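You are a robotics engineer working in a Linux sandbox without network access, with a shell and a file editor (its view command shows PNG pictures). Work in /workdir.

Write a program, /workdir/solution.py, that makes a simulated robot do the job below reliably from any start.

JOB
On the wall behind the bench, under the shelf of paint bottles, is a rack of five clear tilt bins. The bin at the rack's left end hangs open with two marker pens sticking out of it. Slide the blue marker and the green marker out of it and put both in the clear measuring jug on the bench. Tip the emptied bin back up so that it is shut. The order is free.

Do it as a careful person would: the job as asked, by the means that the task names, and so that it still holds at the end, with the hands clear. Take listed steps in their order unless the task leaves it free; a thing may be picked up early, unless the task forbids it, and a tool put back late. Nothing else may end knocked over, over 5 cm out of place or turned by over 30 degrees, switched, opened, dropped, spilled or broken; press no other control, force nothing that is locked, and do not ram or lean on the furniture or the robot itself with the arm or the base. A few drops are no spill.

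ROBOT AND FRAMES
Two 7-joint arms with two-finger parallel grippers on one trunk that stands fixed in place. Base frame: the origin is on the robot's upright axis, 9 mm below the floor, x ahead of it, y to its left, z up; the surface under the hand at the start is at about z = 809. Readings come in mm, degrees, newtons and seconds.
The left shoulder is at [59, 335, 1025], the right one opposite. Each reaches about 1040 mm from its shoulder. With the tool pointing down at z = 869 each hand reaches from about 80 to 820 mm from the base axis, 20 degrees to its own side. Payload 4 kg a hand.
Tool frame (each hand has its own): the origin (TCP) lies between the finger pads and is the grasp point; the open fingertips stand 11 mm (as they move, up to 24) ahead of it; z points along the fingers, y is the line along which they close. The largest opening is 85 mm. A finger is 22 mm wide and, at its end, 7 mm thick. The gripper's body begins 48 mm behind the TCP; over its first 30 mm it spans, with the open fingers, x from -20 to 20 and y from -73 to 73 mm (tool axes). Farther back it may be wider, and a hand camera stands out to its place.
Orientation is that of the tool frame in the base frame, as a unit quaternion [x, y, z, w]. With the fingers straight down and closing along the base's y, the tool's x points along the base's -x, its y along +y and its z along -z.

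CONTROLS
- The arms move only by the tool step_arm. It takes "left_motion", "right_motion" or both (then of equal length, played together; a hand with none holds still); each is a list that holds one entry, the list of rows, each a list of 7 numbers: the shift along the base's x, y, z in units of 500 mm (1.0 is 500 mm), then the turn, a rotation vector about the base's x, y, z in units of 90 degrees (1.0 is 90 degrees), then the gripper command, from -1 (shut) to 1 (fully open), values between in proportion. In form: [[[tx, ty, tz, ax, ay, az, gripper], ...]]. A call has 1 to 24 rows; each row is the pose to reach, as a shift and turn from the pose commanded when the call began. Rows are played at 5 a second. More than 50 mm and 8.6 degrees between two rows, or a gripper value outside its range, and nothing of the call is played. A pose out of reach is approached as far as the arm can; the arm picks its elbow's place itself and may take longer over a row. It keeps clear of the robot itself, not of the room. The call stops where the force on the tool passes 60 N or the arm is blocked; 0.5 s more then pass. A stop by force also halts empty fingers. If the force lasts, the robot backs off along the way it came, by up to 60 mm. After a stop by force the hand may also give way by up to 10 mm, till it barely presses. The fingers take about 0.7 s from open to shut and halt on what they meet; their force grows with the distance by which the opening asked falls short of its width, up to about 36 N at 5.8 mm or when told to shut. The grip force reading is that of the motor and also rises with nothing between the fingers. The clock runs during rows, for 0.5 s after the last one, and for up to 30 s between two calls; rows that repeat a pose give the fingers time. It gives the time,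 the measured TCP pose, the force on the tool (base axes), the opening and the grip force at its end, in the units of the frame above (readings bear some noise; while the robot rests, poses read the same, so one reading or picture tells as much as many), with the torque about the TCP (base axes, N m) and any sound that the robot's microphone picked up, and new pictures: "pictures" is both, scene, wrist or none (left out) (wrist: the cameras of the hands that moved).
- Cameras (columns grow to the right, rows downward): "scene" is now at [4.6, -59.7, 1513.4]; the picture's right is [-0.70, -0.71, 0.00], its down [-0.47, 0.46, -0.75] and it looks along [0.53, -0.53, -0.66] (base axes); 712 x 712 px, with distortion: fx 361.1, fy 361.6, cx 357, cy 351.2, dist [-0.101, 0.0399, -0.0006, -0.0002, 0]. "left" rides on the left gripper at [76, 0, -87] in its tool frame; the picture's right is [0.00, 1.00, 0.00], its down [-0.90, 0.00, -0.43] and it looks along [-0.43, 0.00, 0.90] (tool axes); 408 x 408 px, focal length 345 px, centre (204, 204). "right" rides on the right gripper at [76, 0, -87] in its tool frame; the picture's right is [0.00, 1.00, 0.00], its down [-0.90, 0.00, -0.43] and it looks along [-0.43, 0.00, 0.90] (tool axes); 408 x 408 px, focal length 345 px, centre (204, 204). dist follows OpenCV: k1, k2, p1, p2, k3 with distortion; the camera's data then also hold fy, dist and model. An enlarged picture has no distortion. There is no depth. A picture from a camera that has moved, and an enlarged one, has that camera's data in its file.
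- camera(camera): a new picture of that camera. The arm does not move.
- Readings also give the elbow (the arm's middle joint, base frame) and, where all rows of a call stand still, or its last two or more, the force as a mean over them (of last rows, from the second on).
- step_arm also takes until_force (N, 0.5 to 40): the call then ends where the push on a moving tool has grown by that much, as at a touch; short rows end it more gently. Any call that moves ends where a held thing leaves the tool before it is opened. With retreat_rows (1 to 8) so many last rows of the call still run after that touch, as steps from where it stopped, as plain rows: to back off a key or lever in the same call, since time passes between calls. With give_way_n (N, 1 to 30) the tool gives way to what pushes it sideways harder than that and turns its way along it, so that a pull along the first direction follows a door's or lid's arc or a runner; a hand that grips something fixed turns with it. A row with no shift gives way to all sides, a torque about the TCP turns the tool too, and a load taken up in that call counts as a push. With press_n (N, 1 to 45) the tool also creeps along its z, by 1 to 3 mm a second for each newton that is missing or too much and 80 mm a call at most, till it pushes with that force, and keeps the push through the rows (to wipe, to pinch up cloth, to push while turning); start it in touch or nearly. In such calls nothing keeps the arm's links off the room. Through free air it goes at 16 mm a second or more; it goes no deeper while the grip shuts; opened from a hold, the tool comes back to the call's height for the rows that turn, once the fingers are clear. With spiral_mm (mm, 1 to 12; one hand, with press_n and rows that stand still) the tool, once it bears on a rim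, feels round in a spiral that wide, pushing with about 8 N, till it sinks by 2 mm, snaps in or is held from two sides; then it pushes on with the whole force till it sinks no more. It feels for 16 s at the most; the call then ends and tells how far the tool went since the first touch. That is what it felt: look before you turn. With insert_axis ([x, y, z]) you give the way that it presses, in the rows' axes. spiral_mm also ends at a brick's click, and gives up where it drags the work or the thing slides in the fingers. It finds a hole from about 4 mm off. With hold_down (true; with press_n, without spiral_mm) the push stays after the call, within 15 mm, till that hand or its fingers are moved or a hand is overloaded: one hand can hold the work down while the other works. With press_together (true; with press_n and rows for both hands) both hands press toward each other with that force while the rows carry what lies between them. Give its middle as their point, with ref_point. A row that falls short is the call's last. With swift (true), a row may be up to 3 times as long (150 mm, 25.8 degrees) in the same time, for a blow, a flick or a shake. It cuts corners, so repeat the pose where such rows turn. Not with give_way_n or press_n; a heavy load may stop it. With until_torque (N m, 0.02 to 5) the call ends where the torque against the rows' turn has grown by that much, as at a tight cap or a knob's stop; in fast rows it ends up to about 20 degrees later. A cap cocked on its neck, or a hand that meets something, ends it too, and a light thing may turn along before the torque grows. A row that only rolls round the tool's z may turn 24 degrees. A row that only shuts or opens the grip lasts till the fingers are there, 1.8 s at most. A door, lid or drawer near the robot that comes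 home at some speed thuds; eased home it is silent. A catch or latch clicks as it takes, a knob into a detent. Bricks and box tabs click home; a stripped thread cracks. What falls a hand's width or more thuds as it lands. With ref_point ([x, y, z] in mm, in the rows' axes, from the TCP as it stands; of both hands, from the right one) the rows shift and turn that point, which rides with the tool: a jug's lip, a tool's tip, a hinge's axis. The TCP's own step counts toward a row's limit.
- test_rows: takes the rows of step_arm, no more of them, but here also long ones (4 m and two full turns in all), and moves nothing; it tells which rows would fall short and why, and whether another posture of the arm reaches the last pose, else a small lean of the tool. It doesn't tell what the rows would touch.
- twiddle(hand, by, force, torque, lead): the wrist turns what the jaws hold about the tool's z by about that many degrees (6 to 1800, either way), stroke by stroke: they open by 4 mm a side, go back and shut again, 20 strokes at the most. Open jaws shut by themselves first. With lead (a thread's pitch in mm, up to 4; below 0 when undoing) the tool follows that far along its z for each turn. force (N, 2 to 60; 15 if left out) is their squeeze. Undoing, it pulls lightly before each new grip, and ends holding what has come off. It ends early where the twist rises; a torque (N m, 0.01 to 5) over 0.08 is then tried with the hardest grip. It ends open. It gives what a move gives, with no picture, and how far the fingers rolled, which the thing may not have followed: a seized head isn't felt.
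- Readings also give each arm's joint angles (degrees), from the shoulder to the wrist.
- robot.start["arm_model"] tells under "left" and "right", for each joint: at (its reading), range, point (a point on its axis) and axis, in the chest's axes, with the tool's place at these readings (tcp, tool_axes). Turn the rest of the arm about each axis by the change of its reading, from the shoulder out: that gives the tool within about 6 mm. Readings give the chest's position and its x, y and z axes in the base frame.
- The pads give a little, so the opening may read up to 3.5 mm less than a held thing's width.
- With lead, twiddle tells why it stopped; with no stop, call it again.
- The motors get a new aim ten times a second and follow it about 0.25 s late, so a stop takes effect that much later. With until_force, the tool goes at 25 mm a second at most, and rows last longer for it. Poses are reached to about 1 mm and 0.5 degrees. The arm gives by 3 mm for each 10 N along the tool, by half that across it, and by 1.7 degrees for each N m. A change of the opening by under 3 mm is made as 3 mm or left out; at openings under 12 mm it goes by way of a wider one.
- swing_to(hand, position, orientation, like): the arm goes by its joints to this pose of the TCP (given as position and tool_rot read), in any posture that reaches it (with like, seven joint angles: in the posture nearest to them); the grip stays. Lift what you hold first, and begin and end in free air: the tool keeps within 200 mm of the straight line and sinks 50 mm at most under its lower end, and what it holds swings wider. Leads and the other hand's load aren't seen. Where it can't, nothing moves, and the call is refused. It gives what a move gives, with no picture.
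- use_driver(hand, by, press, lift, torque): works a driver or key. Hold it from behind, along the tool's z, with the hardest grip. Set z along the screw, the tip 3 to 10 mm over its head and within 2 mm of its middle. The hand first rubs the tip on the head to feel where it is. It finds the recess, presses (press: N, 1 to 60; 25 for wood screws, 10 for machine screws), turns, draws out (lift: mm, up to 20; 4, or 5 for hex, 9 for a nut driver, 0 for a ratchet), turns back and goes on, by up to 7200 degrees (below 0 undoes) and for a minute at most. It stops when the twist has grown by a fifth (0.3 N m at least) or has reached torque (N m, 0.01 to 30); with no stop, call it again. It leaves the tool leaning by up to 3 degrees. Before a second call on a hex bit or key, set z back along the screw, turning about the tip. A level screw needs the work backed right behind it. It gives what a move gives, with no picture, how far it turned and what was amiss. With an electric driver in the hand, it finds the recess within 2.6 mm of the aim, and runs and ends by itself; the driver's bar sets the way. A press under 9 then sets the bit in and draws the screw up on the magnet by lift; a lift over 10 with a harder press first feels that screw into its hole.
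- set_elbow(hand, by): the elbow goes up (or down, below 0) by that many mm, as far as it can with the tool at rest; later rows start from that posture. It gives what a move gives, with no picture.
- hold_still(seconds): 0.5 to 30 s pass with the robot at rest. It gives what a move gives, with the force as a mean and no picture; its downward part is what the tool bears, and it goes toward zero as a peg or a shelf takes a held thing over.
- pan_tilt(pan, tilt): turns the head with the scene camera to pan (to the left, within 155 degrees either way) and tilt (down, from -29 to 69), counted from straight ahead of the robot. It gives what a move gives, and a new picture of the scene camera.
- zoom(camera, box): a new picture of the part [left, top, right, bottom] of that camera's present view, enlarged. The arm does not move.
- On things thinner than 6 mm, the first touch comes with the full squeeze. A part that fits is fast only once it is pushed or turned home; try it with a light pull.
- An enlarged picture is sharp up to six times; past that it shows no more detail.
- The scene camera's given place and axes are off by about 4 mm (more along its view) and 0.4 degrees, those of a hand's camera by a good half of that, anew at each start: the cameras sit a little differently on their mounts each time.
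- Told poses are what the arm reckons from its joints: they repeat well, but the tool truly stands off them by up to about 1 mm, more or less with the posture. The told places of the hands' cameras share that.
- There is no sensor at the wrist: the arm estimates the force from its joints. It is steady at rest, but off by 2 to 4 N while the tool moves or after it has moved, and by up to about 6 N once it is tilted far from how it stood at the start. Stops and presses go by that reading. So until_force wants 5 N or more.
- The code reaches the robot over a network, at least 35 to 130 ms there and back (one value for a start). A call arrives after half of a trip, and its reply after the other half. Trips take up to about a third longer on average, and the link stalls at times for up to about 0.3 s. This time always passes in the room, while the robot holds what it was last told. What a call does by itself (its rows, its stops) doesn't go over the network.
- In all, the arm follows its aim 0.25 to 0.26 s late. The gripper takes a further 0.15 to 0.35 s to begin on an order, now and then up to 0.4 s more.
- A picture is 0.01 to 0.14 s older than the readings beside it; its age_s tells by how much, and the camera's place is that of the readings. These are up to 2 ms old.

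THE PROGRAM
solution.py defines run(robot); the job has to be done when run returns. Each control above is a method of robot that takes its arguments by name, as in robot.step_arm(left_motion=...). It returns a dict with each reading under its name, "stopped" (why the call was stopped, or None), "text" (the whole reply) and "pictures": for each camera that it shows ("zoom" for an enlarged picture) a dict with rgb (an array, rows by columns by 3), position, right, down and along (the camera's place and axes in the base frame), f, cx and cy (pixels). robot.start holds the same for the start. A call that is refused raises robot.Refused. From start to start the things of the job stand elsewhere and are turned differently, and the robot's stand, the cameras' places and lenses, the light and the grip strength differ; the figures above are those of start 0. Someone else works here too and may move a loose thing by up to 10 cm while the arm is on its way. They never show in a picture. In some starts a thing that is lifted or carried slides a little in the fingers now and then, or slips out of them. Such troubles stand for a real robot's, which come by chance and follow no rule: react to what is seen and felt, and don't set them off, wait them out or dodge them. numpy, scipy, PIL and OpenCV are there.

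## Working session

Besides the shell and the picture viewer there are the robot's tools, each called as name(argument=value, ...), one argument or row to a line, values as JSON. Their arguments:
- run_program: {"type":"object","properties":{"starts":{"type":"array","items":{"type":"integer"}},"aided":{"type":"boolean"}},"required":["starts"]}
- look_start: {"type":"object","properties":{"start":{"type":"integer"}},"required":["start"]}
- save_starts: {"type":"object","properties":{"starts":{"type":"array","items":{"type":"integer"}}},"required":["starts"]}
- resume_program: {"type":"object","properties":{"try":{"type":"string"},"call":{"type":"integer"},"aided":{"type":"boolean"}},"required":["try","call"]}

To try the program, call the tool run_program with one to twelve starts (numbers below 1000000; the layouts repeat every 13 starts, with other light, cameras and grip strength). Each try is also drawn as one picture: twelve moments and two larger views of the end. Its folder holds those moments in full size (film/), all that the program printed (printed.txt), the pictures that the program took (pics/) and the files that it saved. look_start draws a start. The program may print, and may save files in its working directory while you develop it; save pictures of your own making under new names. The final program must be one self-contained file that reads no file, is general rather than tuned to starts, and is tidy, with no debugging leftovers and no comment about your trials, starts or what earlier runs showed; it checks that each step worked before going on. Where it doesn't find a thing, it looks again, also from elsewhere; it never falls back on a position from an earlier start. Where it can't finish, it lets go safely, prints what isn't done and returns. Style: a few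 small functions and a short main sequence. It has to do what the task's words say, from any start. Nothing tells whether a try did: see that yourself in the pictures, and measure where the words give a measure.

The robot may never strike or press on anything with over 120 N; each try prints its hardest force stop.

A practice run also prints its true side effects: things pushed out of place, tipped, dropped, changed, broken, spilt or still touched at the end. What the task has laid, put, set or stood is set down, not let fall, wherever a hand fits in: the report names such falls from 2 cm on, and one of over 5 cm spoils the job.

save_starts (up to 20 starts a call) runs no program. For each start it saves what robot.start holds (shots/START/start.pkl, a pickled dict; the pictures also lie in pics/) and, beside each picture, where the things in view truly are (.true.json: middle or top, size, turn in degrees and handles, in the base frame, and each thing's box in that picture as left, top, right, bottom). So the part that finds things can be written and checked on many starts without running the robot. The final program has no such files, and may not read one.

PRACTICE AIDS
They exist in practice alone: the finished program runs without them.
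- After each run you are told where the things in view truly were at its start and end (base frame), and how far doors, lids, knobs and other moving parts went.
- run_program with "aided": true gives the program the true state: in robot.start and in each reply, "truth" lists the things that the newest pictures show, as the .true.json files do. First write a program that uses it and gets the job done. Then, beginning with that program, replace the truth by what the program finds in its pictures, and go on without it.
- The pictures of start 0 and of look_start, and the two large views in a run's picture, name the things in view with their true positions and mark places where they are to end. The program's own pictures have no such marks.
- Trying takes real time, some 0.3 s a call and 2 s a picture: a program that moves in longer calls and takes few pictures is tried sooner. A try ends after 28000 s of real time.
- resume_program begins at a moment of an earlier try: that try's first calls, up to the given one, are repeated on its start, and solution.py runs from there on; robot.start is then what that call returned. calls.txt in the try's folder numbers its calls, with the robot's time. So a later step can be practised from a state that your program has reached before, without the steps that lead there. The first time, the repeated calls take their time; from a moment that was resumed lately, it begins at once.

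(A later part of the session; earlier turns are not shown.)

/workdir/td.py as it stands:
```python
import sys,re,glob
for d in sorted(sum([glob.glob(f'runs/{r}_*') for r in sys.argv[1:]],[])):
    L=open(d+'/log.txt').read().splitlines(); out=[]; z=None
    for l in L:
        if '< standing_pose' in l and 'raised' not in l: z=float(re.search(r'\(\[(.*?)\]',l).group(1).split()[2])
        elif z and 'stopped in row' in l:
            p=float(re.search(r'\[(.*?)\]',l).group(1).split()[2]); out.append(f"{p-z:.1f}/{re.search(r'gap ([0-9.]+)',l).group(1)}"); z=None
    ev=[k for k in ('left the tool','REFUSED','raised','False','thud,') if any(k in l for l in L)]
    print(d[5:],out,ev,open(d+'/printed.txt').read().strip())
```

View /workdir/runs/020_start58/film.png

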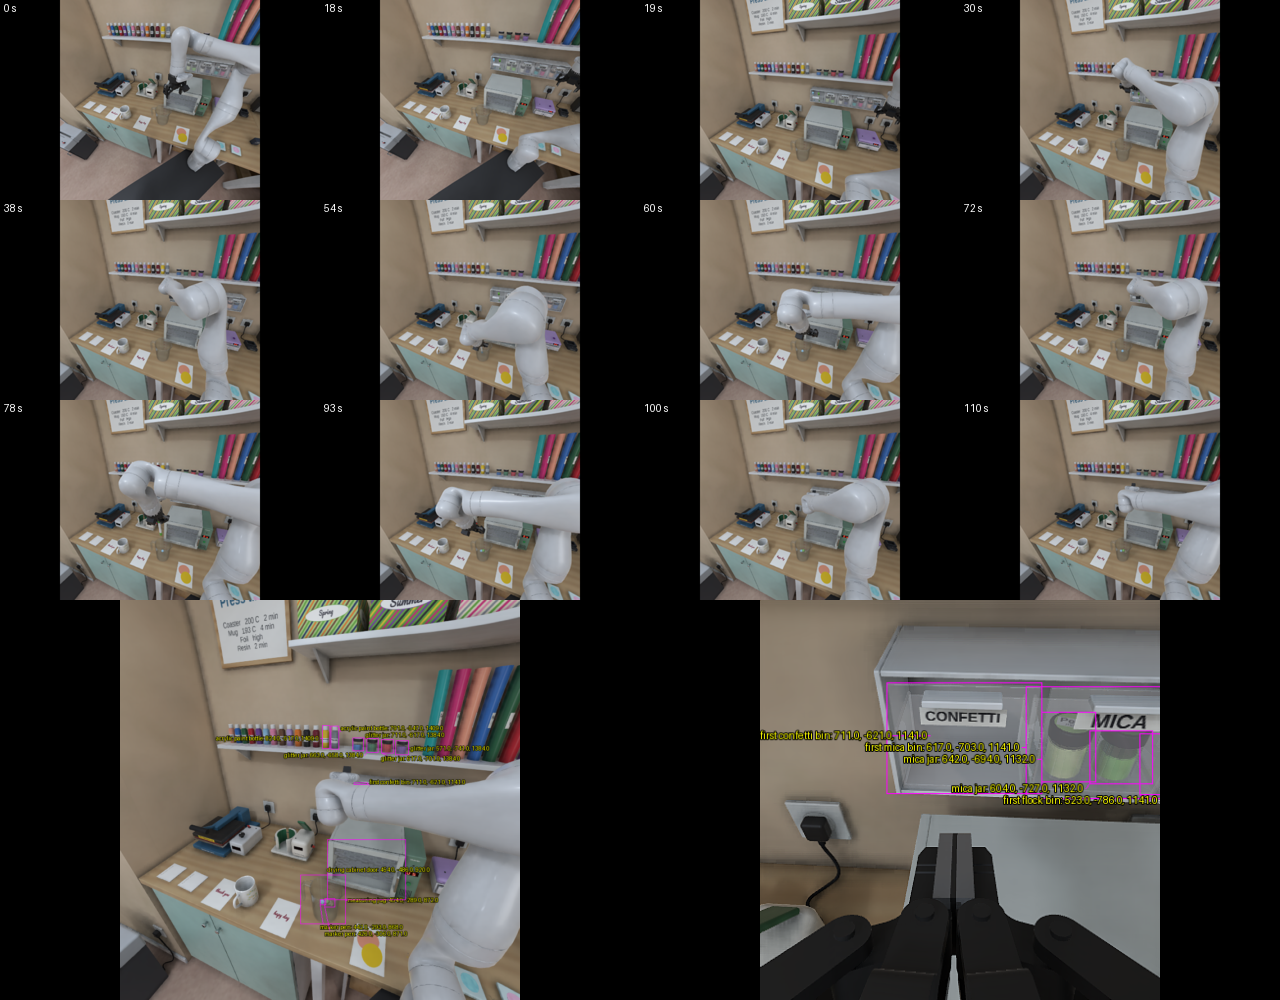

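run_program(
  starts=[1001,2016,3031,4046,5061,60076,70091,80106,190121,300136,510151,920166],
)

```text
start 1001: the program ran to its end; ended at 112 s after 68 calls; force stops 0; side effects: none; picture: runs/021_start1001/film.png
truly, at the start (base frame, mm): marker pen middle [847.0, 176.0, 1165.0], turned -5.0 degrees; measuring jug middle [513.0, 225.0, 869.0], turned -103.0 degrees; marker pen middle [843.0, 126.0, 1165.0], turned -5.0 degrees; first confetti bin middle [880.0, 148.0, 1145.0], turned to 38.0 degrees (shut 0.0, open 38.0); filled resin mold middle [363.0, -368.0, 803.0], turned -11.0 degrees; filled resin mold middle [372.0, -269.0, 803.0], turned -6.0 degrees; misprinted card middle [428.0, 359.0, 797.0], turned -95.0 degrees; wrapped mug blank middle [444.0, 528.0, 845.0], turned -95.0 degrees; battery pack middle [451.0, -517.0, 828.0], turned -85.0 degrees; drying cabinet start key middle [618.0, -117.0, 897.0], slid to -0.0 (shut 0.0, open 4.0); resin lamp start key middle [719.0, -380.0, 890.0], slid to -0.0 (shut 0.0, open 4.0); drying cabinet door middle [629.0, 67.0, 917.0], turned to 0.0 degrees (shut 0.0, open 115.0)
truly, at the end (base frame, mm): marker pen middle [509.0, 251.0, 865.0], turned 3.0 degrees; measuring jug middle [510.0, 232.0, 869.0], turned -100.0 degrees; marker pen middle [507.0, 230.0, 868.0], turned -5.0 degrees; first confetti bin middle [908.0, 145.0, 1138.0], turned to -0.0 degrees (shut 0.0, open 38.0); glitter jar middle [906.0, 148.0, 1382.0], turned -110.0 degrees; mica jar middle [908.0, 45.0, 1129.0], turned -112.0 degrees; first mica bin middle [897.0, 21.0, 1138.0], turned to -0.0 degrees (shut 0.0, open 38.0); glitter jar middle [899.0, 85.0, 1382.0], turned -115.0 degrees; mica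 jar middle [904.0, -5.0, 1129.0], turned -98.0 degrees; glitter jar middle [896.0, 22.0, 1382.0], turned -107.0 degrees; acrylic paint bottle middle [916.0, 253.0, 1407.0], turned -94.0 degrees; acrylic paint bottle middle [919.0, 298.0, 1407.0], turned -83.0 degrees; glitter jar middle [889.0, -38.0, 1382.0], turned -99.0 degrees; flock jar middle [897.0, -80.0, 1129.0], turned -103.0 degrees; drying cabinet door middle [629.0, 67.0, 917.0], turned to 0.0 degrees (shut 0.0, open 115.0); acrylic paint bottle middle [924.0, 344.0, 1407.0], turned -101.0 degrees
truly, parts that move: first confetti bin turns from 0 (shut) to 38 (open) degrees: 38 at the start, -0 to 38 on the way, -0 at the end; drying cabinet start key slides from 0 (shut) to 4 (open) mm: -0 at the start, -0 to -0 on the way, -0 at the end; resin lamp start key slides from 0 (shut) to 4 (open) mm: -0 at the start, -0 to -0 on the way, -0 at the end; drying cabinet door turns from 0 (shut) to 115 (open) degrees: 0 at the start, 0 to 0 on the way, 0 at the end; first mica bin turns from 0 (shut) to 38 (open) degrees: -0 at the start, -0 to -0 on the way, -0 at the end; first flock bin turns from 0 (shut) to 38 (open) degrees: -0 at the start, -0 to -0 on the way, -0 at the end; mug press clamp lever turns from 0 (shut) to 50 (open) degrees: 0 at the start, 0 to 0 on the way, 0 at the end; mug press power switch turns from 0 (shut) to 40 (open) degrees: -0 at the start, -0 to -0 on the way, -0 at the end

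start 2016: the program ran to its end; ended at 97 s after 67 calls; force stops 0; side effects: none; picture: runs/021_start2016/film.png
truly, at the start (base frame, mm): marker pen middle [647.0, -595.0, 1169.0], turned -39.0 degrees; measuring jug middle [338.0, -395.0, 873.0], turned -63.0 degrees; marker pen middle [616.0, -634.0, 1169.0], turned -39.0 degrees; first confetti bin middle [659.0, -637.0, 1148.0], turned to 38.0 degrees (shut 0.0, open 38.0); drying cabinet start key middle [294.0, -710.0, 900.0], slid to -0.0 (shut 0.0, open 4.0); drying cabinet door middle [406.0, -564.0, 921.0], turned to 0.0 degrees (shut 0.0, open 115.0); filled resin mold middle [5.0, -698.0, 806.0], turned -40.0 degrees; drying cabinet middle [492.0, -678.0, 920.0], turned -129.0 degrees; wet watercolor card middle [188.0, -473.0, 801.0], turned -129.0 degrees; first sand bin middle [444.0, -946.0, 1142.0], turned to -0.0 degrees (shut 0.0, open 38.0); first flock bin middle [523.0, -849.0, 1142.0], turned to -0.0 degrees (shut 0.0, open 38.0); resin lamp start key middle [230.0, -984.0, 894.0], slid to -0.0 (shut 0.0, open 4.0); sand jar middle [467.0, -932.0, 1133.0], turned -131.0 degrees; filled resin mold middle [-58.0, -776.0, 806.0], turned -45.0 degrees; flock jar middle [514.0, -874.0, 1133.0], turned -150.0 degrees; sand jar middle [436.0, -971.0, 1133.0], turned -109.0 degrees
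truly, at the end (base frame, mm): marker pen middle [327.0, -376.0, 867.0], turned -133.0 degrees; measuring jug middle [338.0, -395.0, 873.0], turned -63.0 degrees; marker pen middle [311.0, -382.0, 871.0], turned -73.0 degrees; first confetti bin middle [681.0, -655.0, 1142.0], turned to -0.0 degrees (shut 0.0, open 38.0); glitter jar middle [681.0, -652.0, 1385.0], turned -144.0 degrees; mica jar middle [625.0, -738.0, 1133.0], turned -146.0 degrees; first mica bin middle [602.0, -752.0, 1142.0], turned to -0.0 degrees (shut 0.0, open 38.0); glitter jar middle [640.0, -699.0, 1385.0], turned -149.0 degrees; mica jar middle [593.0, -777.0, 1133.0], turned -132.0 degrees; glitter jar middle [602.0, -750.0, 1385.0], turned -141.0 degrees; acrylic paint bottle middle [748.0, -569.0, 1410.0], turned -128.0 degrees; acrylic paint bottle middle [775.0, -534.0, 1410.0], turned -117.0 degrees; glitter jar middle [563.0, -796.0, 1385.0], turned -133.0 degrees; flock jar middle [546.0, -835.0, 1133.0], turned -137.0 degrees; drying cabinet door middle [406.0, -564.0, 921.0], turned to 0.0 degrees (shut 0.0, open 115.0); acrylic paint bottle middle [805.0, -498.0, 1410.0], turned -135.0 degrees
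truly, parts that move: first confetti bin turns from 0 (shut) to 38 (open) degrees: 38 at the start, -0 to 38 on the way, -0 at the end; drying cabinet start key slides from 0 (shut) to 4 (open) mm: -0 at the start, -0 to -0 on the way, -0 at the end; drying cabinet door turns from 0 (shut) to 115 (open) degrees: 0 at the start, 0 to 0 on the way, 0 at the end; first sand bin turns from 0 (shut) to 38 (open) degrees: -0 at the start, -0 to -0 on the way, -0 at the end; first flock bin turns from 0 (shut) to 38 (open) degrees: -0 at the start, -0 to -0 on the way, -0 at the end; resin lamp start key slides from 0 (shut) to 4 (open) mm: -0 at the start, -0 to -0 on the way, -0 at the end; first chalk bin turns from 0 (shut) to 38 (open) degrees: -0 at the start, -0 to -0 on the way, -0 at the end; first mica bin turns from 0 (shut) to 38 (open) degrees: -0 at the start, -0 to -0 on the way, -0 at the end

start 3031: the program ran to its end; ended at 101 s after 67 calls; force stops 0; side effects: none; picture: runs/021_start3031/film.png
truly, at the start (base frame, mm): marker pen middle [209.0, -947.0, 1167.0], turned -94.0 degrees; measuring jug middle [210.0, -604.0, 871.0], turned -95.0 degrees; first confetti bin middle [181.0, -981.0, 1146.0], turned to 38.0 degrees (shut 0.0, open 38.0); drying cabinet door middle [96.0, -731.0, 919.0], turned to 0.0 degrees (shut 0.0, open 115.0); drying cabinet start key middle [-88.0, -723.0, 898.0], slid to -0.0 (shut 0.0, open 4.0); drying cabinet middle [52.0, -867.0, 918.0], turned 176.0 degrees; first mica bin middle [55.0, -1000.0, 1140.0], turned to -0.0 degrees (shut 0.0, open 38.0); first flock bin middle [-70.0, -991.0, 1140.0], turned to -0.0 degrees (shut 0.0, open 38.0); flock jar middle [-46.0, -1001.0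, 1131.0], turned 168.0 degrees; flock jar middle [-96.0, -998.0, 1131.0], turned 155.0 degrees; wet watercolor card middle [45.0, -501.0, 799.0], turned 176.0 degrees; sand jar middle [-170.0, -992.0, 1131.0], turned 174.0 degrees; first sand bin middle [-195.0, -982.0, 1140.0], turned to -0.0 degrees (shut 0.0, open 38.0); glitter jar middle [56.0, -998.0, 1383.0], turned 164.0 degrees; glitter jar middle [-5.0, -993.0, 1383.0], turned 172.0 degrees; sand jar middle [-220.0, -989.0, 1131.0], turned -164.0 degrees
truly, at the end (base frame, mm): marker pen middle [213.0, -583.0, 865.0], turned -145.0 degrees; measuring jug middle [210.0, -604.0, 871.0], turned -95.0 degrees; marker pen middle [194.0, -578.0, 869.0], turned -105.0 degrees; first confetti bin middle [179.0, -1009.0, 1140.0], turned to -0.0 degrees (shut 0.0, open 38.0); glitter jar middle [182.0, -1006.0, 1383.0], turned 161.0 degrees; glitter jar middle [119.0, -1000.0, 1383.0], turned 156.0 degrees; mica jar middle [79.0, -1010.0, 1131.0], turned 159.0 degrees; first mica bin middle [55.0, -1000.0, 1140.0], turned to -0.0 degrees (shut 0.0, open 38.0); acrylic paint bottle middle [288.0, -1014.0, 1408.0], turned 177.0 degrees; mica jar middle [29.0, -1007.0, 1131.0], turned 173.0 degrees; glitter jar middle [56.0, -998.0, 1383.0], turned 164.0 degrees; acrylic paint bottle middle [332.0, -1017.0, 1408.0], turned -172.0 degrees; glitter jar middle [-5.0, -993.0, 1383.0], turned 172.0 degrees; acrylic paint bottle middle [379.0, -1020.0, 1408.0], turned 170.0 degrees; flock jar middle [-46.0, -1001.0, 1131.0], turned 168.0 degrees; drying cabinet door middle [96.0, -731.0, 919.0], turned to 0.0 degrees (shut 0.0, open 115.0)
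truly, parts that move: first confetti bin turns from 0 (shut) to 38 (open) degrees: 38 at the start, -0 to 38 on the way, -0 at the end; drying cabinet door turns from 0 (shut) to 115 (open) degrees: 0 at the start, 0 to 0 on the way, 0 at the end; drying cabinet start key slides from 0 (shut) to 4 (open) mm: -0 at the start, -0 to -0 on the way, -0 at the end; first mica bin turns from 0 (shut) to 38 (open) degrees: -0 at the start, -0 to -0 on the way, -0 at the end; first flock bin turns from 0 (shut) to 38 (open) degrees: -0 at the start, -0 to -0 on the way, -0 at the end; first sand bin turns from 0 (shut) to 38 (open) degrees: -0 at the start, -0 to -0 on the way, -0 at the end; mug press clamp lever turns from 0 (shut) to 50 (open) degrees: 0 at the start, 0 to 0 on the way, 0 at the end

start 4046: the program ran to its end; ended at 104 s after 67 calls; force stops 0; side effects: none; picture: runs/021_start4046/film.png
truly, at the start (base frame, mm): marker pen middle [613.0, -736.0, 1160.0], turned -42.0 degrees; measuring jug middle [299.0, -506.0, 864.0], turned 30.0 degrees; marker pen middle [579.0, -774.0, 1160.0], turned -42.0 degrees; first confetti bin middle [623.0, -779.0, 1139.0], turned to 38.0 degrees (shut 0.0, open 38.0); drying cabinet door middle [373.0, -694.0, 912.0], turned to 0.0 degrees (shut 0.0, open 115.0); drying cabinet start key middle [254.0, -835.0, 891.0], slid to -0.0 (shut 0.0, open 4.0); wet watercolor card middle [159.0, -594.0, 792.0], turned -132.0 degrees; drying cabinet middle [454.0, -812.0, 911.0], turned -132.0 degrees; filled resin mold middle [-33.0, -811.0, 797.0], turned -42.0 degrees
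truly, at the end (base frame, mm): marker pen middle [297.0, -508.0, 861.0], turned -90.0 degrees; measuring jug middle [299.0, -506.0, 864.0], turned 30.0 degrees; marker pen middle [275.0, -499.0, 865.0], turned -100.0 degrees; first confetti bin middle [644.0, -797.0, 1133.0], turned to -0.0 degrees (shut 0.0, open 38.0); glitter jar middle [643.0, -794.0, 1376.0], turned -147.0 degrees; glitter jar middle [600.0, -840.0, 1376.0], turned -152.0 degrees; mica jar middle [584.0, -878.0, 1124.0], turned -148.0 degrees; first mica bin middle [561.0, -891.0, 1133.0], turned to -0.0 degrees (shut 0.0, open 38.0); glitter jar middle [561.0, -889.0, 1376.0], turned -143.0 degrees; mica jar middle [551.0, -915.0, 1124.0], turned -135.0 degrees; acrylic paint bottle middle [714.0, -715.0, 1401.0], turned -131.0 degrees; acrylic paint bottle middle [743.0, -681.0, 1401.0], turned -120.0 degrees; glitter jar middle [519.0, -934.0, 1376.0], turned -136.0 degrees; acrylic paint bottle middle [774.0, -646.0, 1401.0], turned -137.0 degrees; flock jar middle [501.0, -971.0, 1124.0], turned -139.0 degrees; drying cabinet door middle [373.0, -694.0, 912.0], turned to 0.0 degrees (shut 0.0, open 115.0)
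truly, parts that move: first confetti bin turns from 0 (shut) to 38 (open) degrees: 38 at the start, -0 to 38 on the way, -0 at the end; drying cabinet door turns from 0 (shut) to 115 (open) degrees: 0 at the start, 0 to 0 on the way, 0 at the end; drying cabinet start key slides from 0 (shut) to 4 (open) mm: -0 at the start, -0 to -0 on the way, -0 at the end; first flock bin turns from 0 (shut) to 38 (open) degrees: -0 at the start, -0 to -0 on the way, -0 at the end; first sand bin turns from 0 (shut) to 38 (open) degrees: -0 at the start, -0 to -0 on the way, -0 at the end; first mica bin turns from 0 (shut) to 38 (open) degrees: -0 at the start, -0 to -0 on the way, -0 at the end; mug press clamp lever turns from 0 (shut) to 50 (open) degrees: 0 at the start, 0 to 0 on the way, 0 at the end; mug press power switch turns from 0 (shut) to 40 (open) degrees: -0 at the start, -0 to -0 on the way, -0 at the end

start 5061: the program ran to its end; ended at 112 s after 67 calls; force stops 0; side effects: none; picture: runs/021_start5061/film.png
truly, at the start (base frame, mm): marker pen middle [826.0, -517.0, 1165.0], turned 3.0 degrees; measuring jug middle [473.0, -552.0, 869.0], turned 122.0 degrees; marker pen middle [828.0, -567.0, 1166.0], turned 3.0 degrees; first confetti bin middle [863.0, -540.0, 1145.0], turned to 38.0 degrees (shut 0.0, open 38.0); heat press top platen middle [651.0, 189.0, 900.0], turned to -0.8 degrees (shut 0.0, open 62.0); wrapped mug blank middle [377.0, -226.0, 845.0], turned -87.0 degrees; misprinted card middle [385.0, -395.0, 798.0], turned -87.0 degrees; heat press heat dial middle [649.0, 19.0, 895.0], turned to 0.0 degrees (shut 0.0, open 180.0); coaster blank middle [352.0, 234.0, 799.0], turned 4.0 degrees; heat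 press middle [702.0, 145.0, 862.0], turned -87.0 degrees; coaster blank middle [360.0, 84.0, 799.0], turned 1.0 degrees; heat press power switch middle [734.0, 44.0, 891.0], turned to -0.0 degrees (shut 0.0, open 40.0); misprinted card middle [369.0, -96.0, 798.0], turned -87.0 degrees; mug press clamp lever middle [762.0, -320.0, 972.0], turned to 0.0 degrees (shut 0.0, open 50.0)
truly, at the end (base frame, mm): marker pen middle [476.0, -563.0, 866.0], turned -49.0 degrees; measuring jug middle [473.0, -552.0, 869.0], turned 122.0 degrees; marker pen middle [478.0, -583.0, 868.0], turned 8.0 degrees; first confetti bin middle [891.0, -539.0, 1139.0], turned to -0.0 degrees (shut 0.0, open 38.0); glitter jar middle [888.0, -537.0, 1382.0], turned -102.0 degrees; mica jar middle [905.0, -638.0, 1129.0], turned -104.0 degrees; first mica bin middle [897.0, -664.0, 1139.0], turned to -0.0 degrees (shut 0.0, open 38.0); glitter jar middle [890.0, -599.0, 1382.0], turned -107.0 degrees; heat press top platen middle [651.0, 189.0, 900.0], turned to -0.8 degrees (shut 0.0, open 62.0); mica jar middle [908.0, -688.0, 1129.0], turned -90.0 degrees; glitter jar middle [896.0, -662.0, 1382.0], turned -99.0 degrees; acrylic paint bottle middle [883.0, -430.0, 1407.0], turned -86.0 degrees; acrylic paint bottle middle [879.0, -386.0, 1407.0], turned -75.0 degrees; glitter jar middle [898.0, -723.0, 1382.0], turned -91.0 degrees; flock jar middle [911.0, -763.0, 1129.0], turned -95.0 degrees; acrylic paint bottle middle [877.0, -339.0, 1407.0], turned -92.0 degrees
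truly, parts that move: first confetti bin turns from 0 (shut) to 38 (open) degrees: 38 at the start, -0 to 38 on the way, -0 at the end; heat press top platen turns from 0 (shut) to 62 (open) degrees: -0.8 at the start, -0.8 to -0.8 on the way, -0.8 at the end; heat press heat dial turns from 0 (shut) to 180 (open) degrees: 0 at the start, 0 to 0 on the way, 0 at the end; heat press power switch turns from 0 (shut) to 40 (open) degrees: -0 at the start, -0 to -0 on the way, -0 at the end; mug press clamp lever turns from 0 (shut) to 50 (open) degrees: 0 at the start, 0 to 0 on the way, 0 at the end; first mica bin turns from 0 (shut) to 38 (open) degrees: -0 at the start, -0 to -0 on the way, -0 at the end; first flock bin turns from 0 (shut) to 38 (open) degrees: -0 at the start, -0 to -0 on the way, -0 at the end; drying cabinet door turns from 0 (shut) to 115 (open) degrees: 0 at the start, 0 to 0 on the way, 0 at the end

start 60076: the program ran to its end; ended at 120 s after 68 calls; force stops 0; side effects: none; picture: runs/021_start60076/film.png
truly, at the start (base frame, mm): marker pen middle [854.0, -93.0, 1163.0], turned 3.0 degrees; measuring jug middle [469.0, -152.0, 867.0], turned 75.0 degrees; marker pen middle [857.0, -143.0, 1163.0], turned 3.0 degrees; first confetti bin middle [891.0, -116.0, 1142.0], turned to 38.0 degrees (shut 0.0, open 38.0); wrapped mug blank middle [404.0, 196.0, 842.0], turned -87.0 degrees; misprinted card middle [396.0, 326.0, 795.0], turned -87.0 degrees; wet watercolor card middle [433.0, -313.0, 795.0], turned -87.0 degrees; drying cabinet door middle [655.0, -233.0, 915.0], turned to 0.0 degrees (shut 0.0, open 115.0); coaster blank middle [385.0, 505.0, 796.0], turned 1.0 degrees; drying cabinet start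 key middle [671.0, -417.0, 894.0], slid to -0.0 (shut 0.0, open 4.0); heat press heat dial middle [674.0, 442.0, 892.0], turned to 0.0 degrees (shut 0.0, open 180.0); filled resin mold middle [450.0, -603.0, 800.0], turned 3.0 degrees
truly, at the end (base frame, mm): marker pen middle [452.0, -158.0, 868.0], turned 5.0 degrees; measuring jug middle [469.0, -152.0, 867.0], turned 75.0 degrees; marker pen middle [453.0, -180.0, 870.0], turned -27.0 degrees; first confetti bin middle [919.0, -115.0, 1136.0], turned to -0.0 degrees (shut 0.0, open 38.0); glitter jar middle [917.0, -112.0, 1379.0], turned -102.0 degrees; first mica bin middle [926.0, -239.0, 1136.0], turned to -0.0 degrees (shut 0.0, open 38.0); mica jar middle [934.0, -214.0, 1127.0], turned -103.0 degrees; glitter jar middle [919.0, -175.0, 1379.0], turned -107.0 degrees; mica jar middle [937.0, -264.0, 1127.0], turned -90.0 degrees; glitter jar middle [925.0, -238.0, 1379.0], turned -98.0 degrees; acrylic paint bottle middle [911.0, -6.0, 1404.0], turned -86.0 degrees; acrylic paint bottle middle [907.0, 38.0, 1404.0], turned -75.0 degrees; glitter jar middle [927.0, -299.0, 1379.0], turned -91.0 degrees; flock jar middle [941.0, -339.0, 1127.0], turned -94.0 degrees; drying cabinet door middle [655.0, -233.0, 915.0], turned to 0.0 degrees (shut 0.0, open 115.0); first flock bin middle [934.0, -364.0, 1136.0], turned to -0.0 degrees (shut 0.0, open 38.0)
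truly, parts that move: first confetti bin turns from 0 (shut) to 38 (open) degrees: 38 at the start, -0 to 38 on the way, -0 at the end; drying cabinet door turns from 0 (shut) to 115 (open) degrees: 0 at the start, 0 to 0 on the way, 0 at the end; drying cabinet start key slides from 0 (shut) to 4 (open) mm: -0 at the start, -0 to -0 on the way, -0 at the end; heat press heat dial turns from 0 (shut) to 180 (open) degrees: 0 at the start, 0 to 0 on the way, 0 at the end; first mica bin turns from 0 (shut) to 38 (open) degrees: -0 at the start, -0 to -0 on the way, -0 at the end; first flock bin turns from 0 (shut) to 38 (open) degrees: -0 at the start, -0 to -0 on the way, -0 at the end; mug press clamp lever turns from 0 (shut) to 50 (open) degrees: 0 at the start, 0 to 0 on the way, 0 at the end; mug press power switch turns from 0 (shut) to 40 (open) degrees: -0 at the start, -0 to -0 on the way, -0 at the end

start 70091: the program ran to its end; ended at 108 s after 68 calls; force stops 0; side effects: none; picture: runs/021_start70091/film.png
truly, at the start (base frame, mm): marker pen middle [733.0, 273.0, 1176.0], turned 2.0 degrees; measuring jug middle [348.0, 225.0, 880.0], turned 116.0 degrees; marker pen middle [735.0, 223.0, 1176.0], turned 2.0 degrees; first confetti bin middle [770.0, 250.0, 1156.0], turned to 38.0 degrees (shut 0.0, open 38.0); battery pack middle [423.0, -461.0, 839.0], turned -78.0 degrees; filled resin mold middle [318.0, -325.0, 814.0], turned -4.0 degrees; drying cabinet door middle [530.0, 139.0, 928.0], turned to 0.0 degrees (shut 0.0, open 115.0); misprinted card middle [296.0, 405.0, 808.0], turned -88.0 degrees; filled resin mold middle [315.0, -225.0, 814.0], turned 1.0 degrees; mug press clamp lever middle [674.0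, 472.0, 983.0], turned to 0.0 degrees (shut 0.0, open 50.0); wrapped mug blank middle [291.0, 575.0, 856.0], turned -88.0 degrees; resin lamp start key middle [673.0, -294.0, 901.0], slid to -0.0 (shut 0.0, open 4.0); drying cabinet start key middle [541.0, -45.0, 908.0], slid to -0.0 (shut 0.0, open 4.0); mug press power switch middle [670.0, 427.0, 864.0], turned to -0.0 degrees (shut 0.0, open 40.0); wet watercolor card middle [306.0, 65.0, 808.0], turned -88.0 degrees; resin lamp tray middle [672.0, -254.0, 832.0], slid to 0.0 (shut 0.0, open 105.0)
truly, at the end (base frame, mm): marker pen middle [346.0, 213.0, 877.0], turned 56.0 degrees; measuring jug middle [348.0, 225.0, 880.0], turned 116.0 degrees; marker pen middle [357.0, 190.0, 884.0], turned 29.0 degrees; first confetti bin middle [798.0, 250.0, 1150.0], turned to -0.0 degrees (shut 0.0, open 38.0); glitter jar middle [795.0, 253.0, 1393.0], turned -103.0 degrees; first mica bin middle [802.0, 126.0, 1150.0], turned to -0.0 degrees (shut 0.0, open 38.0); mica jar middle [810.0, 151.0, 1140.0], turned -105.0 degrees; glitter jar middle [796.0, 190.0, 1393.0], turned -108.0 degrees; mica jar middle [811.0, 101.0, 1140.0], turned -91.0 degrees; glitter jar middle [800.0, 127.0, 1393.0], turned -100.0 degrees; acrylic paint bottle middle [793.0, 359.0, 1418.0], turned -87.0 degrees; acrylic paint bottle middle [790.0, 404.0, 1418.0], turned -76.0 degrees; glitter jar middle [801.0, 66.0, 1393.0], turned -93.0 degrees; flock jar middle [814.0, 26.0, 1140.0], turned -96.0 degrees; drying cabinet door middle [530.0, 139.0, 928.0], turned to 0.0 degrees (shut 0.0, open 115.0); acrylic paint bottle middle [789.0, 450.0, 1418.0], turned -94.0 degrees
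truly, parts that move: first confetti bin turns from 0 (shut) to 38 (open) degrees: 38 at the start, -0 to 38 on the way, -0 at the end; drying cabinet door turns from 0 (shut) to 115 (open) degrees: 0 at the start, 0 to 0 on the way, 0 at the end; mug press clamp lever turns from 0 (shut) to 50 (open) degrees: 0 at the start, 0 to 0 on the way, 0 at the end; resin lamp start key slides from 0 (shut) to 4 (open) mm: -0 at the start, -0 to -0 on the way, -0 at the end; drying cabinet start key slides from 0 (shut) to 4 (open) mm: -0 at the start, -0 to -0 on the way, -0 at the end; mug press power switch turns from 0 (shut) to 40 (open) degrees: -0 at the start, -0 to -0 on the way, -0 at the end; resin lamp tray slides from 0 (shut) to 105 (open) mm: 0 at the start, 0 to 0 on the way, 0 at the end; first chalk bin turns from 0 (shut) to 38 (open) degrees: -0 at the start, -0 to -0 on the way, -0 at the end

start 80106: the program ran to its end; ended at 113 s after 68 calls; force stops 0; side effects: none; picture: runs/021_start80106/film.png
truly, at the start (base frame, mm): marker pen middle [864.0, -487.0, 1173.0], turned -50.0 degrees; measuring jug middle [663.0, -216.0, 876.0], turned -148.0 degrees; marker pen middle [826.0, -519.0, 1173.0], turned -50.0 degrees; first confetti bin middle [868.0, -531.0, 1152.0], turned to 38.0 degrees (shut 0.0, open 38.0); drying cabinet start key middle [495.0, -533.0, 904.0], slid to -0.0 (shut 0.0, open 4.0); wet watercolor card middle [437.0, -280.0, 805.0], turned -140.0 degrees; drying cabinet door middle [633.0, -411.0, 925.0], turned to 0.0 degrees (shut 0.0, open 115.0); filled resin mold middle [214.0, -466.0, 810.0], turned -51.0 degrees; drying cabinet middle [696.0, -539.0, 924.0], turned -140.0 degrees
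truly, at the end (base frame, mm): marker pen middle [671.0, -208.0, 873.0], turned 21.0 degrees; measuring jug middle [663.0, -216.0, 876.0], turned -148.0 degrees; marker pen middle [665.0, -229.0, 880.0], turned -34.0 degrees; first confetti bin middle [886.0, -552.0, 1146.0], turned to -0.0 degrees (shut 0.0, open 38.0); first mica bin middle [790.0, -632.0, 1146.0], turned to -0.0 degrees (shut 0.0, open 38.0); mica jar middle [815.0, -623.0, 1136.0], turned -157.0 degrees; glitter jar middle [886.0, -549.0, 1389.0], turned -155.0 degrees; glitter jar middle [837.0, -588.0, 1389.0], turned -160.0 degrees; mica jar middle [776.0, -655.0, 1136.0], turned -143.0 degrees; glitter jar middle [790.0, -630.0, 1389.0], turned -152.0 degrees; acrylic paint bottle middle [968.0, -481.0, 1414.0], turned -139.0 degrees; glitter jar middle [743.0, -669.0, 1389.0], turned -144.0 degrees; flock jar middle [719.0, -703.0, 1136.0], turned -148.0 degrees; acrylic paint bottle middle [1002.0, -452.0, 1414.0], turned -128.0 degrees; first flock bin middle [694.0, -713.0, 1146.0], turned to -0.0 degrees (shut 0.0, open 38.0); drying cabinet door middle [633.0, -411.0, 925.0], turned to 0.0 degrees (shut 0.0, open 115.0)
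truly, parts that move: first confetti bin turns from 0 (shut) to 38 (open) degrees: 38 at the start, -0 to 38 on the way, -0 at the end; drying cabinet start key slides from 0 (shut) to 4 (open) mm: -0 at the start, -0 to -0 on the way, -0 at the end; drying cabinet door turns from 0 (shut) to 115 (open) degrees: 0 at the start, 0 to 0 on the way, 0 at the end; first chalk bin turns from 0 (shut) to 38 (open) degrees: -0 at the start, -0 to -0 on the way, -0 at the end; first sand bin turns from 0 (shut) to 38 (open) degrees: -0 at the start, -0 to -0 on the way, -0 at the end; resin lamp start key slides from 0 (shut) to 4 (open) mm: -0 at the start, -0 to -0 on the way, -0 at the end; resin lamp tray slides from 0 (shut) to 105 (open) mm: 0 at the start, 0 to 0 on the way, 0 at the end; first mica bin turns from 0 (shut) to 38 (open) degrees: -0 at the start, -0 to -0 on the way, -0 at the end

start 190121: the program ran to its end; ended at 113 s after 68 calls; force stops 0; side effects: none; picture: runs/021_start190121/film.png
truly, at the start (base frame, mm): marker pen middle [868.0, -419.0, 1176.0], turned -7.0 degrees; measuring jug middle [581.0, -234.0, 880.0], turned 101.0 degrees; marker pen middle [862.0, -468.0, 1176.0], turned -7.0 degrees; first confetti bin middle [901.0, -448.0, 1155.0], turned to 38.0 degrees (shut 0.0, open 38.0); misprinted card middle [455.0, -224.0, 808.0], turned -97.0 degrees; coaster blank middle [510.0, 252.0, 809.0], turned -9.0 degrees; coaster blank middle [527.0, 401.0, 809.0], turned -6.0 degrees; drying cabinet door middle [648.0, -522.0, 928.0], turned to 0.0 degrees (shut 0.0, open 115.0); wet watercolor card middle [415.0, -562.0, 808.0], turned -97.0 degrees; wrapped mug blank middle [475.0, -56.0, 855.0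], turned -97.0 degrees; misprinted card middle [489.0, 74.0, 808.0], turned -97.0 degrees
truly, at the end (base frame, mm): marker pen middle [580.0, -243.0, 876.0], turned 64.0 degrees; measuring jug middle [581.0, -234.0, 880.0], turned 101.0 degrees; marker pen middle [574.0, -267.0, 880.0], turned -20.0 degrees; first confetti bin middle [929.0, -451.0, 1149.0], turned to -0.0 degrees (shut 0.0, open 38.0); glitter jar middle [927.0, -448.0, 1392.0], turned -112.0 degrees; mica jar middle [926.0, -551.0, 1140.0], turned -113.0 degrees; first mica bin middle [914.0, -575.0, 1149.0], turned to -0.0 degrees (shut 0.0, open 38.0); glitter jar middle [918.0, -510.0, 1392.0], turned -117.0 degrees; mica jar middle [920.0, -601.0, 1140.0], turned -99.0 degrees; glitter jar middle [913.0, -573.0, 1392.0], turned -108.0 degrees; acrylic paint bottle middle [939.0, -343.0, 1417.0], turned -96.0 degrees; acrylic paint bottle middle [943.0, -298.0, 1417.0], turned -85.0 degrees; glitter jar middle [905.0, -634.0, 1392.0], turned -101.0 degrees; flock jar middle [912.0, -675.0, 1140.0], turned -104.0 degrees; drying cabinet door middle [648.0, -522.0, 928.0], turned to 0.0 degrees (shut 0.0, open 115.0); acrylic paint bottle middle [949.0, -252.0, 1417.0], turned -102.0 degrees
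truly, parts that move: first confetti bin turns from 0 (shut) to 38 (open) degrees: 38 at the start, -0 to 38 on the way, -0 at the end; drying cabinet door turns from 0 (shut) to 115 (open) degrees: 0 at the start, 0 to 0 on the way, 0 at the end; first mica bin turns from 0 (shut) to 38 (open) degrees: -0 at the start, -0 to -0 on the way, -0 at the end; first flock bin turns from 0 (shut) to 38 (open) degrees: -0 at the start, -0 to -0 on the way, -0 at the end; mug press clamp lever turns from 0 (shut) to 50 (open) degrees: 0 at the start, 0 to 0 on the way, 0 at the end; mug press power switch turns from 0 (shut) to 40 (open) degrees: -0 at the start, -0 to -0 on the way, -0 at the end; mug press heater jaw slides from 0 (shut) to 5 (open) mm: -0 at the start, -0 to -0 on the way, -0 at the end; mug press draw bar slides from 0 (shut) to 16 (open) mm: 0 at the start, 0 to 0 on the way, 0 at the end

start 300136: the program ran to its end; ended at 104 s after 67 calls; force stops 0; side effects: none; picture: runs/021_start300136/film.png
truly, at the start (base frame, mm): marker pen middle [607.0, -709.0, 1178.0], turned -43.0 degrees; measuring jug middle [261.0, -442.0, 882.0], turned -29.0 degrees; marker pen middle [573.0, -746.0, 1178.0], turned -43.0 degrees; first confetti bin middle [616.0, -751.0, 1158.0], turned to 38.0 degrees (shut 0.0, open 38.0); misprinted card middle [388.0, -308.0, 810.0], turned -133.0 degrees; wrapped mug blank middle [504.0, -184.0, 858.0], turned -133.0 degrees; drying cabinet door middle [368.0, -662.0, 930.0], turned to 0.0 degrees (shut 0.0, open 115.0); wet watercolor card middle [157.0, -557.0, 810.0], turned -133.0 degrees
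truly, at the end (base frame, mm): marker pen middle [258.0, -432.0, 880.0], turned -99.0 degrees; measuring jug middle [261.0, -441.0, 882.0], turned -29.0 degrees; marker pen middle [238.0, -417.0, 884.0], turned -112.0 degrees; first confetti bin middle [637.0, -771.0, 1151.0], turned to -0.0 degrees (shut 0.0, open 38.0); mica jar middle [575.0, -850.0, 1142.0], turned -150.0 degrees; first mica bin middle [552.0, -862.0, 1151.0], turned to -0.0 degrees (shut 0.0, open 38.0); glitter jar middle [636.0, -767.0, 1395.0], turned -148.0 degrees; glitter jar middle [593.0, -812.0, 1395.0], turned -153.0 degrees; mica jar middle [541.0, -887.0, 1142.0], turned -136.0 degrees; glitter jar middle [552.0, -860.0, 1395.0], turned -144.0 degrees; acrylic paint bottle middle [709.0, -690.0, 1420.0], turned -132.0 degrees; acrylic paint bottle middle [739.0, -656.0, 1420.0], turned -121.0 degrees; glitter jar middle [509.0, -904.0, 1395.0], turned -137.0 degrees; flock jar middle [490.0, -942.0, 1142.0], turned -140.0 degrees; drying cabinet door middle [368.0, -662.0, 930.0], turned to 0.0 degrees (shut 0.0, open 115.0); acrylic paint bottle middle [771.0, -622.0, 1420.0], turned -138.0 degrees
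truly, parts that move: first confetti bin turns from 0 (shut) to 38 (open) degrees: 38 at the start, -0 to 38 on the way, -0 at the end; drying cabinet door turns from 0 (shut) to 115 (open) degrees: 0 at the start, 0 to 0 on the way, 0 at the end; first flock bin turns from 0 (shut) to 38 (open) degrees: -0 at the start, -0 to -0 on the way, -0 at the end; first mica bin turns from 0 (shut) to 38 (open) degrees: -0 at the start, -0 to -0 on the way, -0 at the end; first chalk bin turns from 0 (shut) to 38 (open) degrees: -0 at the start, -0 to -0 on the way, -0 at the end; resin lamp start key slides from 0 (shut) to 4 (open) mm: -0 at the start, -0 to -0 on the way, -0 at the end; drying cabinet start key slides from 0 (shut) to 4 (open) mm: -0 at the start, -0 to -0 on the way, -0 at the end; first sand bin turns from 0 (shut) to 38 (open) degrees: -0 at the start, -0 to -0 on the way, -0 at the end

start 510151: the program ran to its end; ended at 103 s after 67 calls; force stops 0; side effects: none; picture: runs/021_start510151/film.png
truly, at the start (base frame, mm): marker pen middle [607.0, -709.0, 1178.0], turned -43.0 degrees; measuring jug middle [261.0, -442.0, 882.0], turned -29.0 degrees; marker pen middle [573.0, -746.0, 1178.0], turned -43.0 degrees; first confetti bin middle [616.0, -751.0, 1157.0], turned to 38.0 degrees (shut 0.0, open 38.0); misprinted card middle [388.0, -308.0, 810.0], turned -133.0 degrees; wrapped mug blank middle [504.0, -184.0, 857.0], turned -133.0 degrees; drying cabinet door middle [368.0, -662.0, 930.0], turned to 0.0 degrees (shut 0.0, open 115.0); wet watercolor card middle [157.0, -557.0, 810.0], turned -133.0 degrees
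truly, at the end (base frame, mm): marker pen middle [259.0, -432.0, 879.0], turned -99.0 degrees; measuring jug middle [261.0, -442.0, 882.0], turned -29.0 degrees; marker pen middle [240.0, -418.0, 884.0], turned -110.0 degrees; first confetti bin middle [637.0, -771.0, 1151.0], turned to -0.0 degrees (shut 0.0, open 38.0); glitter jar middle [636.0, -767.0, 1394.0], turned -148.0 degrees; first mica bin middle [552.0, -862.0, 1151.0], turned to -0.0 degrees (shut 0.0, open 38.0); mica jar middle [575.0, -850.0, 1142.0], turned -150.0 degrees; glitter jar middle [593.0, -812.0, 1394.0], turned -153.0 degrees; mica jar middle [541.0, -887.0, 1142.0], turned -136.0 degrees; glitter jar middle [552.0, -860.0, 1394.0], turned -144.0 degrees; acrylic paint bottle middle [709.0, -690.0, 1419.0], turned -132.0 degrees; acrylic paint bottle middle [739.0, -656.0, 1419.0], turned -121.0 degrees; glitter jar middle [509.0, -904.0, 1394.0], turned -137.0 degrees; flock jar middle [490.0, -942.0, 1142.0], turned -140.0 degrees; drying cabinet door middle [368.0, -662.0, 930.0], turned to 0.0 degrees (shut 0.0, open 115.0); acrylic paint bottle middle [771.0, -622.0, 1419.0], turned -138.0 degrees
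truly, parts that move: first confetti bin turns from 0 (shut) to 38 (open) degrees: 38 at the start, -0 to 38 on the way, -0 at the end; drying cabinet door turns from 0 (shut) to 115 (open) degrees: 0 at the start, 0 to 0 on the way, 0 at the end; first flock bin turns from 0 (shut) to 38 (open) degrees: -0 at the start, -0 to -0 on the way, -0 at the end; first mica bin turns from 0 (shut) to 38 (open) degrees: -0 at the start, -0 to -0 on the way, -0 at the end; first chalk bin turns from 0 (shut) to 38 (open) degrees: -0 at the start, -0 to -0 on the way, -0 at the end; drying cabinet start key slides from 0 (shut) to 4 (open) mm: -0 at the start, -0 to -0 on the way, -0 at the end; first sand bin turns from 0 (shut) to 38 (open) degrees: -0 at the start, -0 to -0 on the way, -0 at the end; mug press clamp lever turns from 0 (shut) to 50 (open) degrees: 0 at the start, 0 to 0 on the way, 0 at the end

start 920166: the program ran to its end; ended at 156 s after 117 calls; force stops 0; side effects: none; picture: runs/021_start920166/film.png
truly, at the start (base frame, mm): measuring jug middle [396.0, -517.0, 881.0], turned -103.0 degrees; first confetti bin middle [764.0, -595.0, 1157.0], turned to 38.0 degrees (shut 0.0, open 38.0); heat press top platen middle [658.0, 157.0, 912.0], turned to -0.8 degrees (shut 0.0, open 62.0); wrapped mug blank middle [327.0, -215.0, 857.0], turned -95.0 degrees; misprinted card middle [312.0, -384.0, 809.0], turned -95.0 degrees; coaster blank middle [368.0, 244.0, 811.0], turned -4.0 degrees; mug press clamp lever middle [695.0, -363.0, 984.0], turned to 0.0 degrees (shut 0.0, open 50.0); heat press heat dial middle [631.0, -11.0, 907.0], turned to 0.0 degrees (shut 0.0, open 180.0); coaster blank middle [355.0, 94.0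, 811.0], turned -8.0 degrees; heat press middle [702.0, 106.0, 874.0], turned -95.0 degrees; heat press power switch middle [719.0, 1.0, 903.0], turned to -0.0 degrees (shut 0.0, open 40.0); misprinted card middle [339.0, -85.0, 809.0], turned -95.0 degrees; mug press power switch middle [686.0, -407.0, 865.0], turned to -0.0 degrees (shut 0.0, open 40.0); mug press middle [697.0, -288.0, 869.0], turned -95.0 degrees; drying cabinet door middle [513.0, -676.0, 929.0], turned to 0.0 degrees (shut 0.0, open 115.0); mug press heater jaw middle [704.0, -204.0, 870.0], slid to -0.0 (shut 0.0, open 5.0)
truly, at the end (base frame, mm): marker pen middle [377.0, -499.0, 885.0], turned -38.0 degrees; measuring jug middle [395.0, -512.0, 881.0], turned -100.0 degrees; marker pen middle [396.0, -510.0, 882.0], turned -174.0 degrees; first confetti bin middle [792.0, -597.0, 1151.0], turned to -0.0 degrees (shut 0.0, open 38.0); glitter jar middle [790.0, -595.0, 1394.0], turned -110.0 degrees; glitter jar middle [782.0, -657.0, 1394.0], turned -115.0 degrees; mica jar middle [792.0, -698.0, 1141.0], turned -112.0 degrees; first mica bin middle [781.0, -722.0, 1151.0], turned to -0.0 degrees (shut 0.0, open 38.0); heat press top platen middle [658.0, 157.0, 912.0], turned to -0.8 degrees (shut 0.0, open 62.0); mica jar middle [787.0, -748.0, 1141.0], turned -98.0 degrees; glitter jar middle [779.0, -720.0, 1394.0], turned -107.0 degrees; acrylic paint bottle middle [799.0, -489.0, 1419.0], turned -94.0 degrees; acrylic paint bottle middle [802.0, -444.0, 1419.0], turned -83.0 degrees; glitter jar middle [773.0, -781.0, 1394.0], turned -99.0 degrees; acrylic paint bottle middle [807.0, -398.0, 1419.0], turned -101.0 degrees; flock jar middle [781.0, -822.0, 1141.0], turned -103.0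 degrees
truly, parts that move: first confetti bin turns from 0 (shut) to 38 (open) degrees: 38 at the start, -0 to 38 on the way, -0 at the end; heat press top platen turns from 0 (shut) to 62 (open) degrees: -0.8 at the start, -0.8 to -0.8 on the way, -0.8 at the end; mug press clamp lever turns from 0 (shut) to 50 (open) degrees: 0 at the start, 0 to 0 on the way, 0 at the end; heat press heat dial turns from 0 (shut) to 180 (open) degrees: 0 at the start, 0 to 0 on the way, 0 at the end; heat press power switch turns from 0 (shut) to 40 (open) degrees: -0 at the start, -0 to -0 on the way, -0 at the end; mug press power switch turns from 0 (shut) to 40 (open) degrees: -0 at the start, -0 to -0 on the way, -0 at the end; drying cabinet door turns from 0 (shut) to 115 (open) degrees: 0 at the start, 0 to 0 on the way, -0 at the end; mug press heater jaw slides from 0 (shut) to 5 (open) mm: -0 at the start, -0 to -0 on the way, -0 at the end
```

```bash
cd /workdir && python3 td.py 021
```

```text
021_start1001 ['-4.5/16.3', '-1.2/17.7'] [] 
021_start190121 ['6.2/15.3', '3.7/17.2'] [] 
021_start2016 ['2.3/17.7', '3.2/17.7'] [] 
021_start300136 ['7.3/17.6', '3.8/17.6'] [] 
021_start3031 ['2.3/17.6', '-0.9/17.6'] [] 
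021_start4046 ['0.4/17.6', '0.2/17.6'] [] 
021_start5061 ['2.4/17.6', '1.8/17.6'] [] 
021_start510151 ['0.4/17.5', '2.6/17.5'] [] 
021_start60076 ['-0.1/17.7', '2.5/15.2'] [] 
021_start70091 ['-0.1/17.6', '1.6/17.6'] [] 
021_start80106 ['-1.7/15.2', '0.6/15.2'] [] 
021_start920166 ['0.9/17.1', '4.2/15.6'] ['left the tool', 'REFUSED', 'raised', 'False', 'thud,'] 
```

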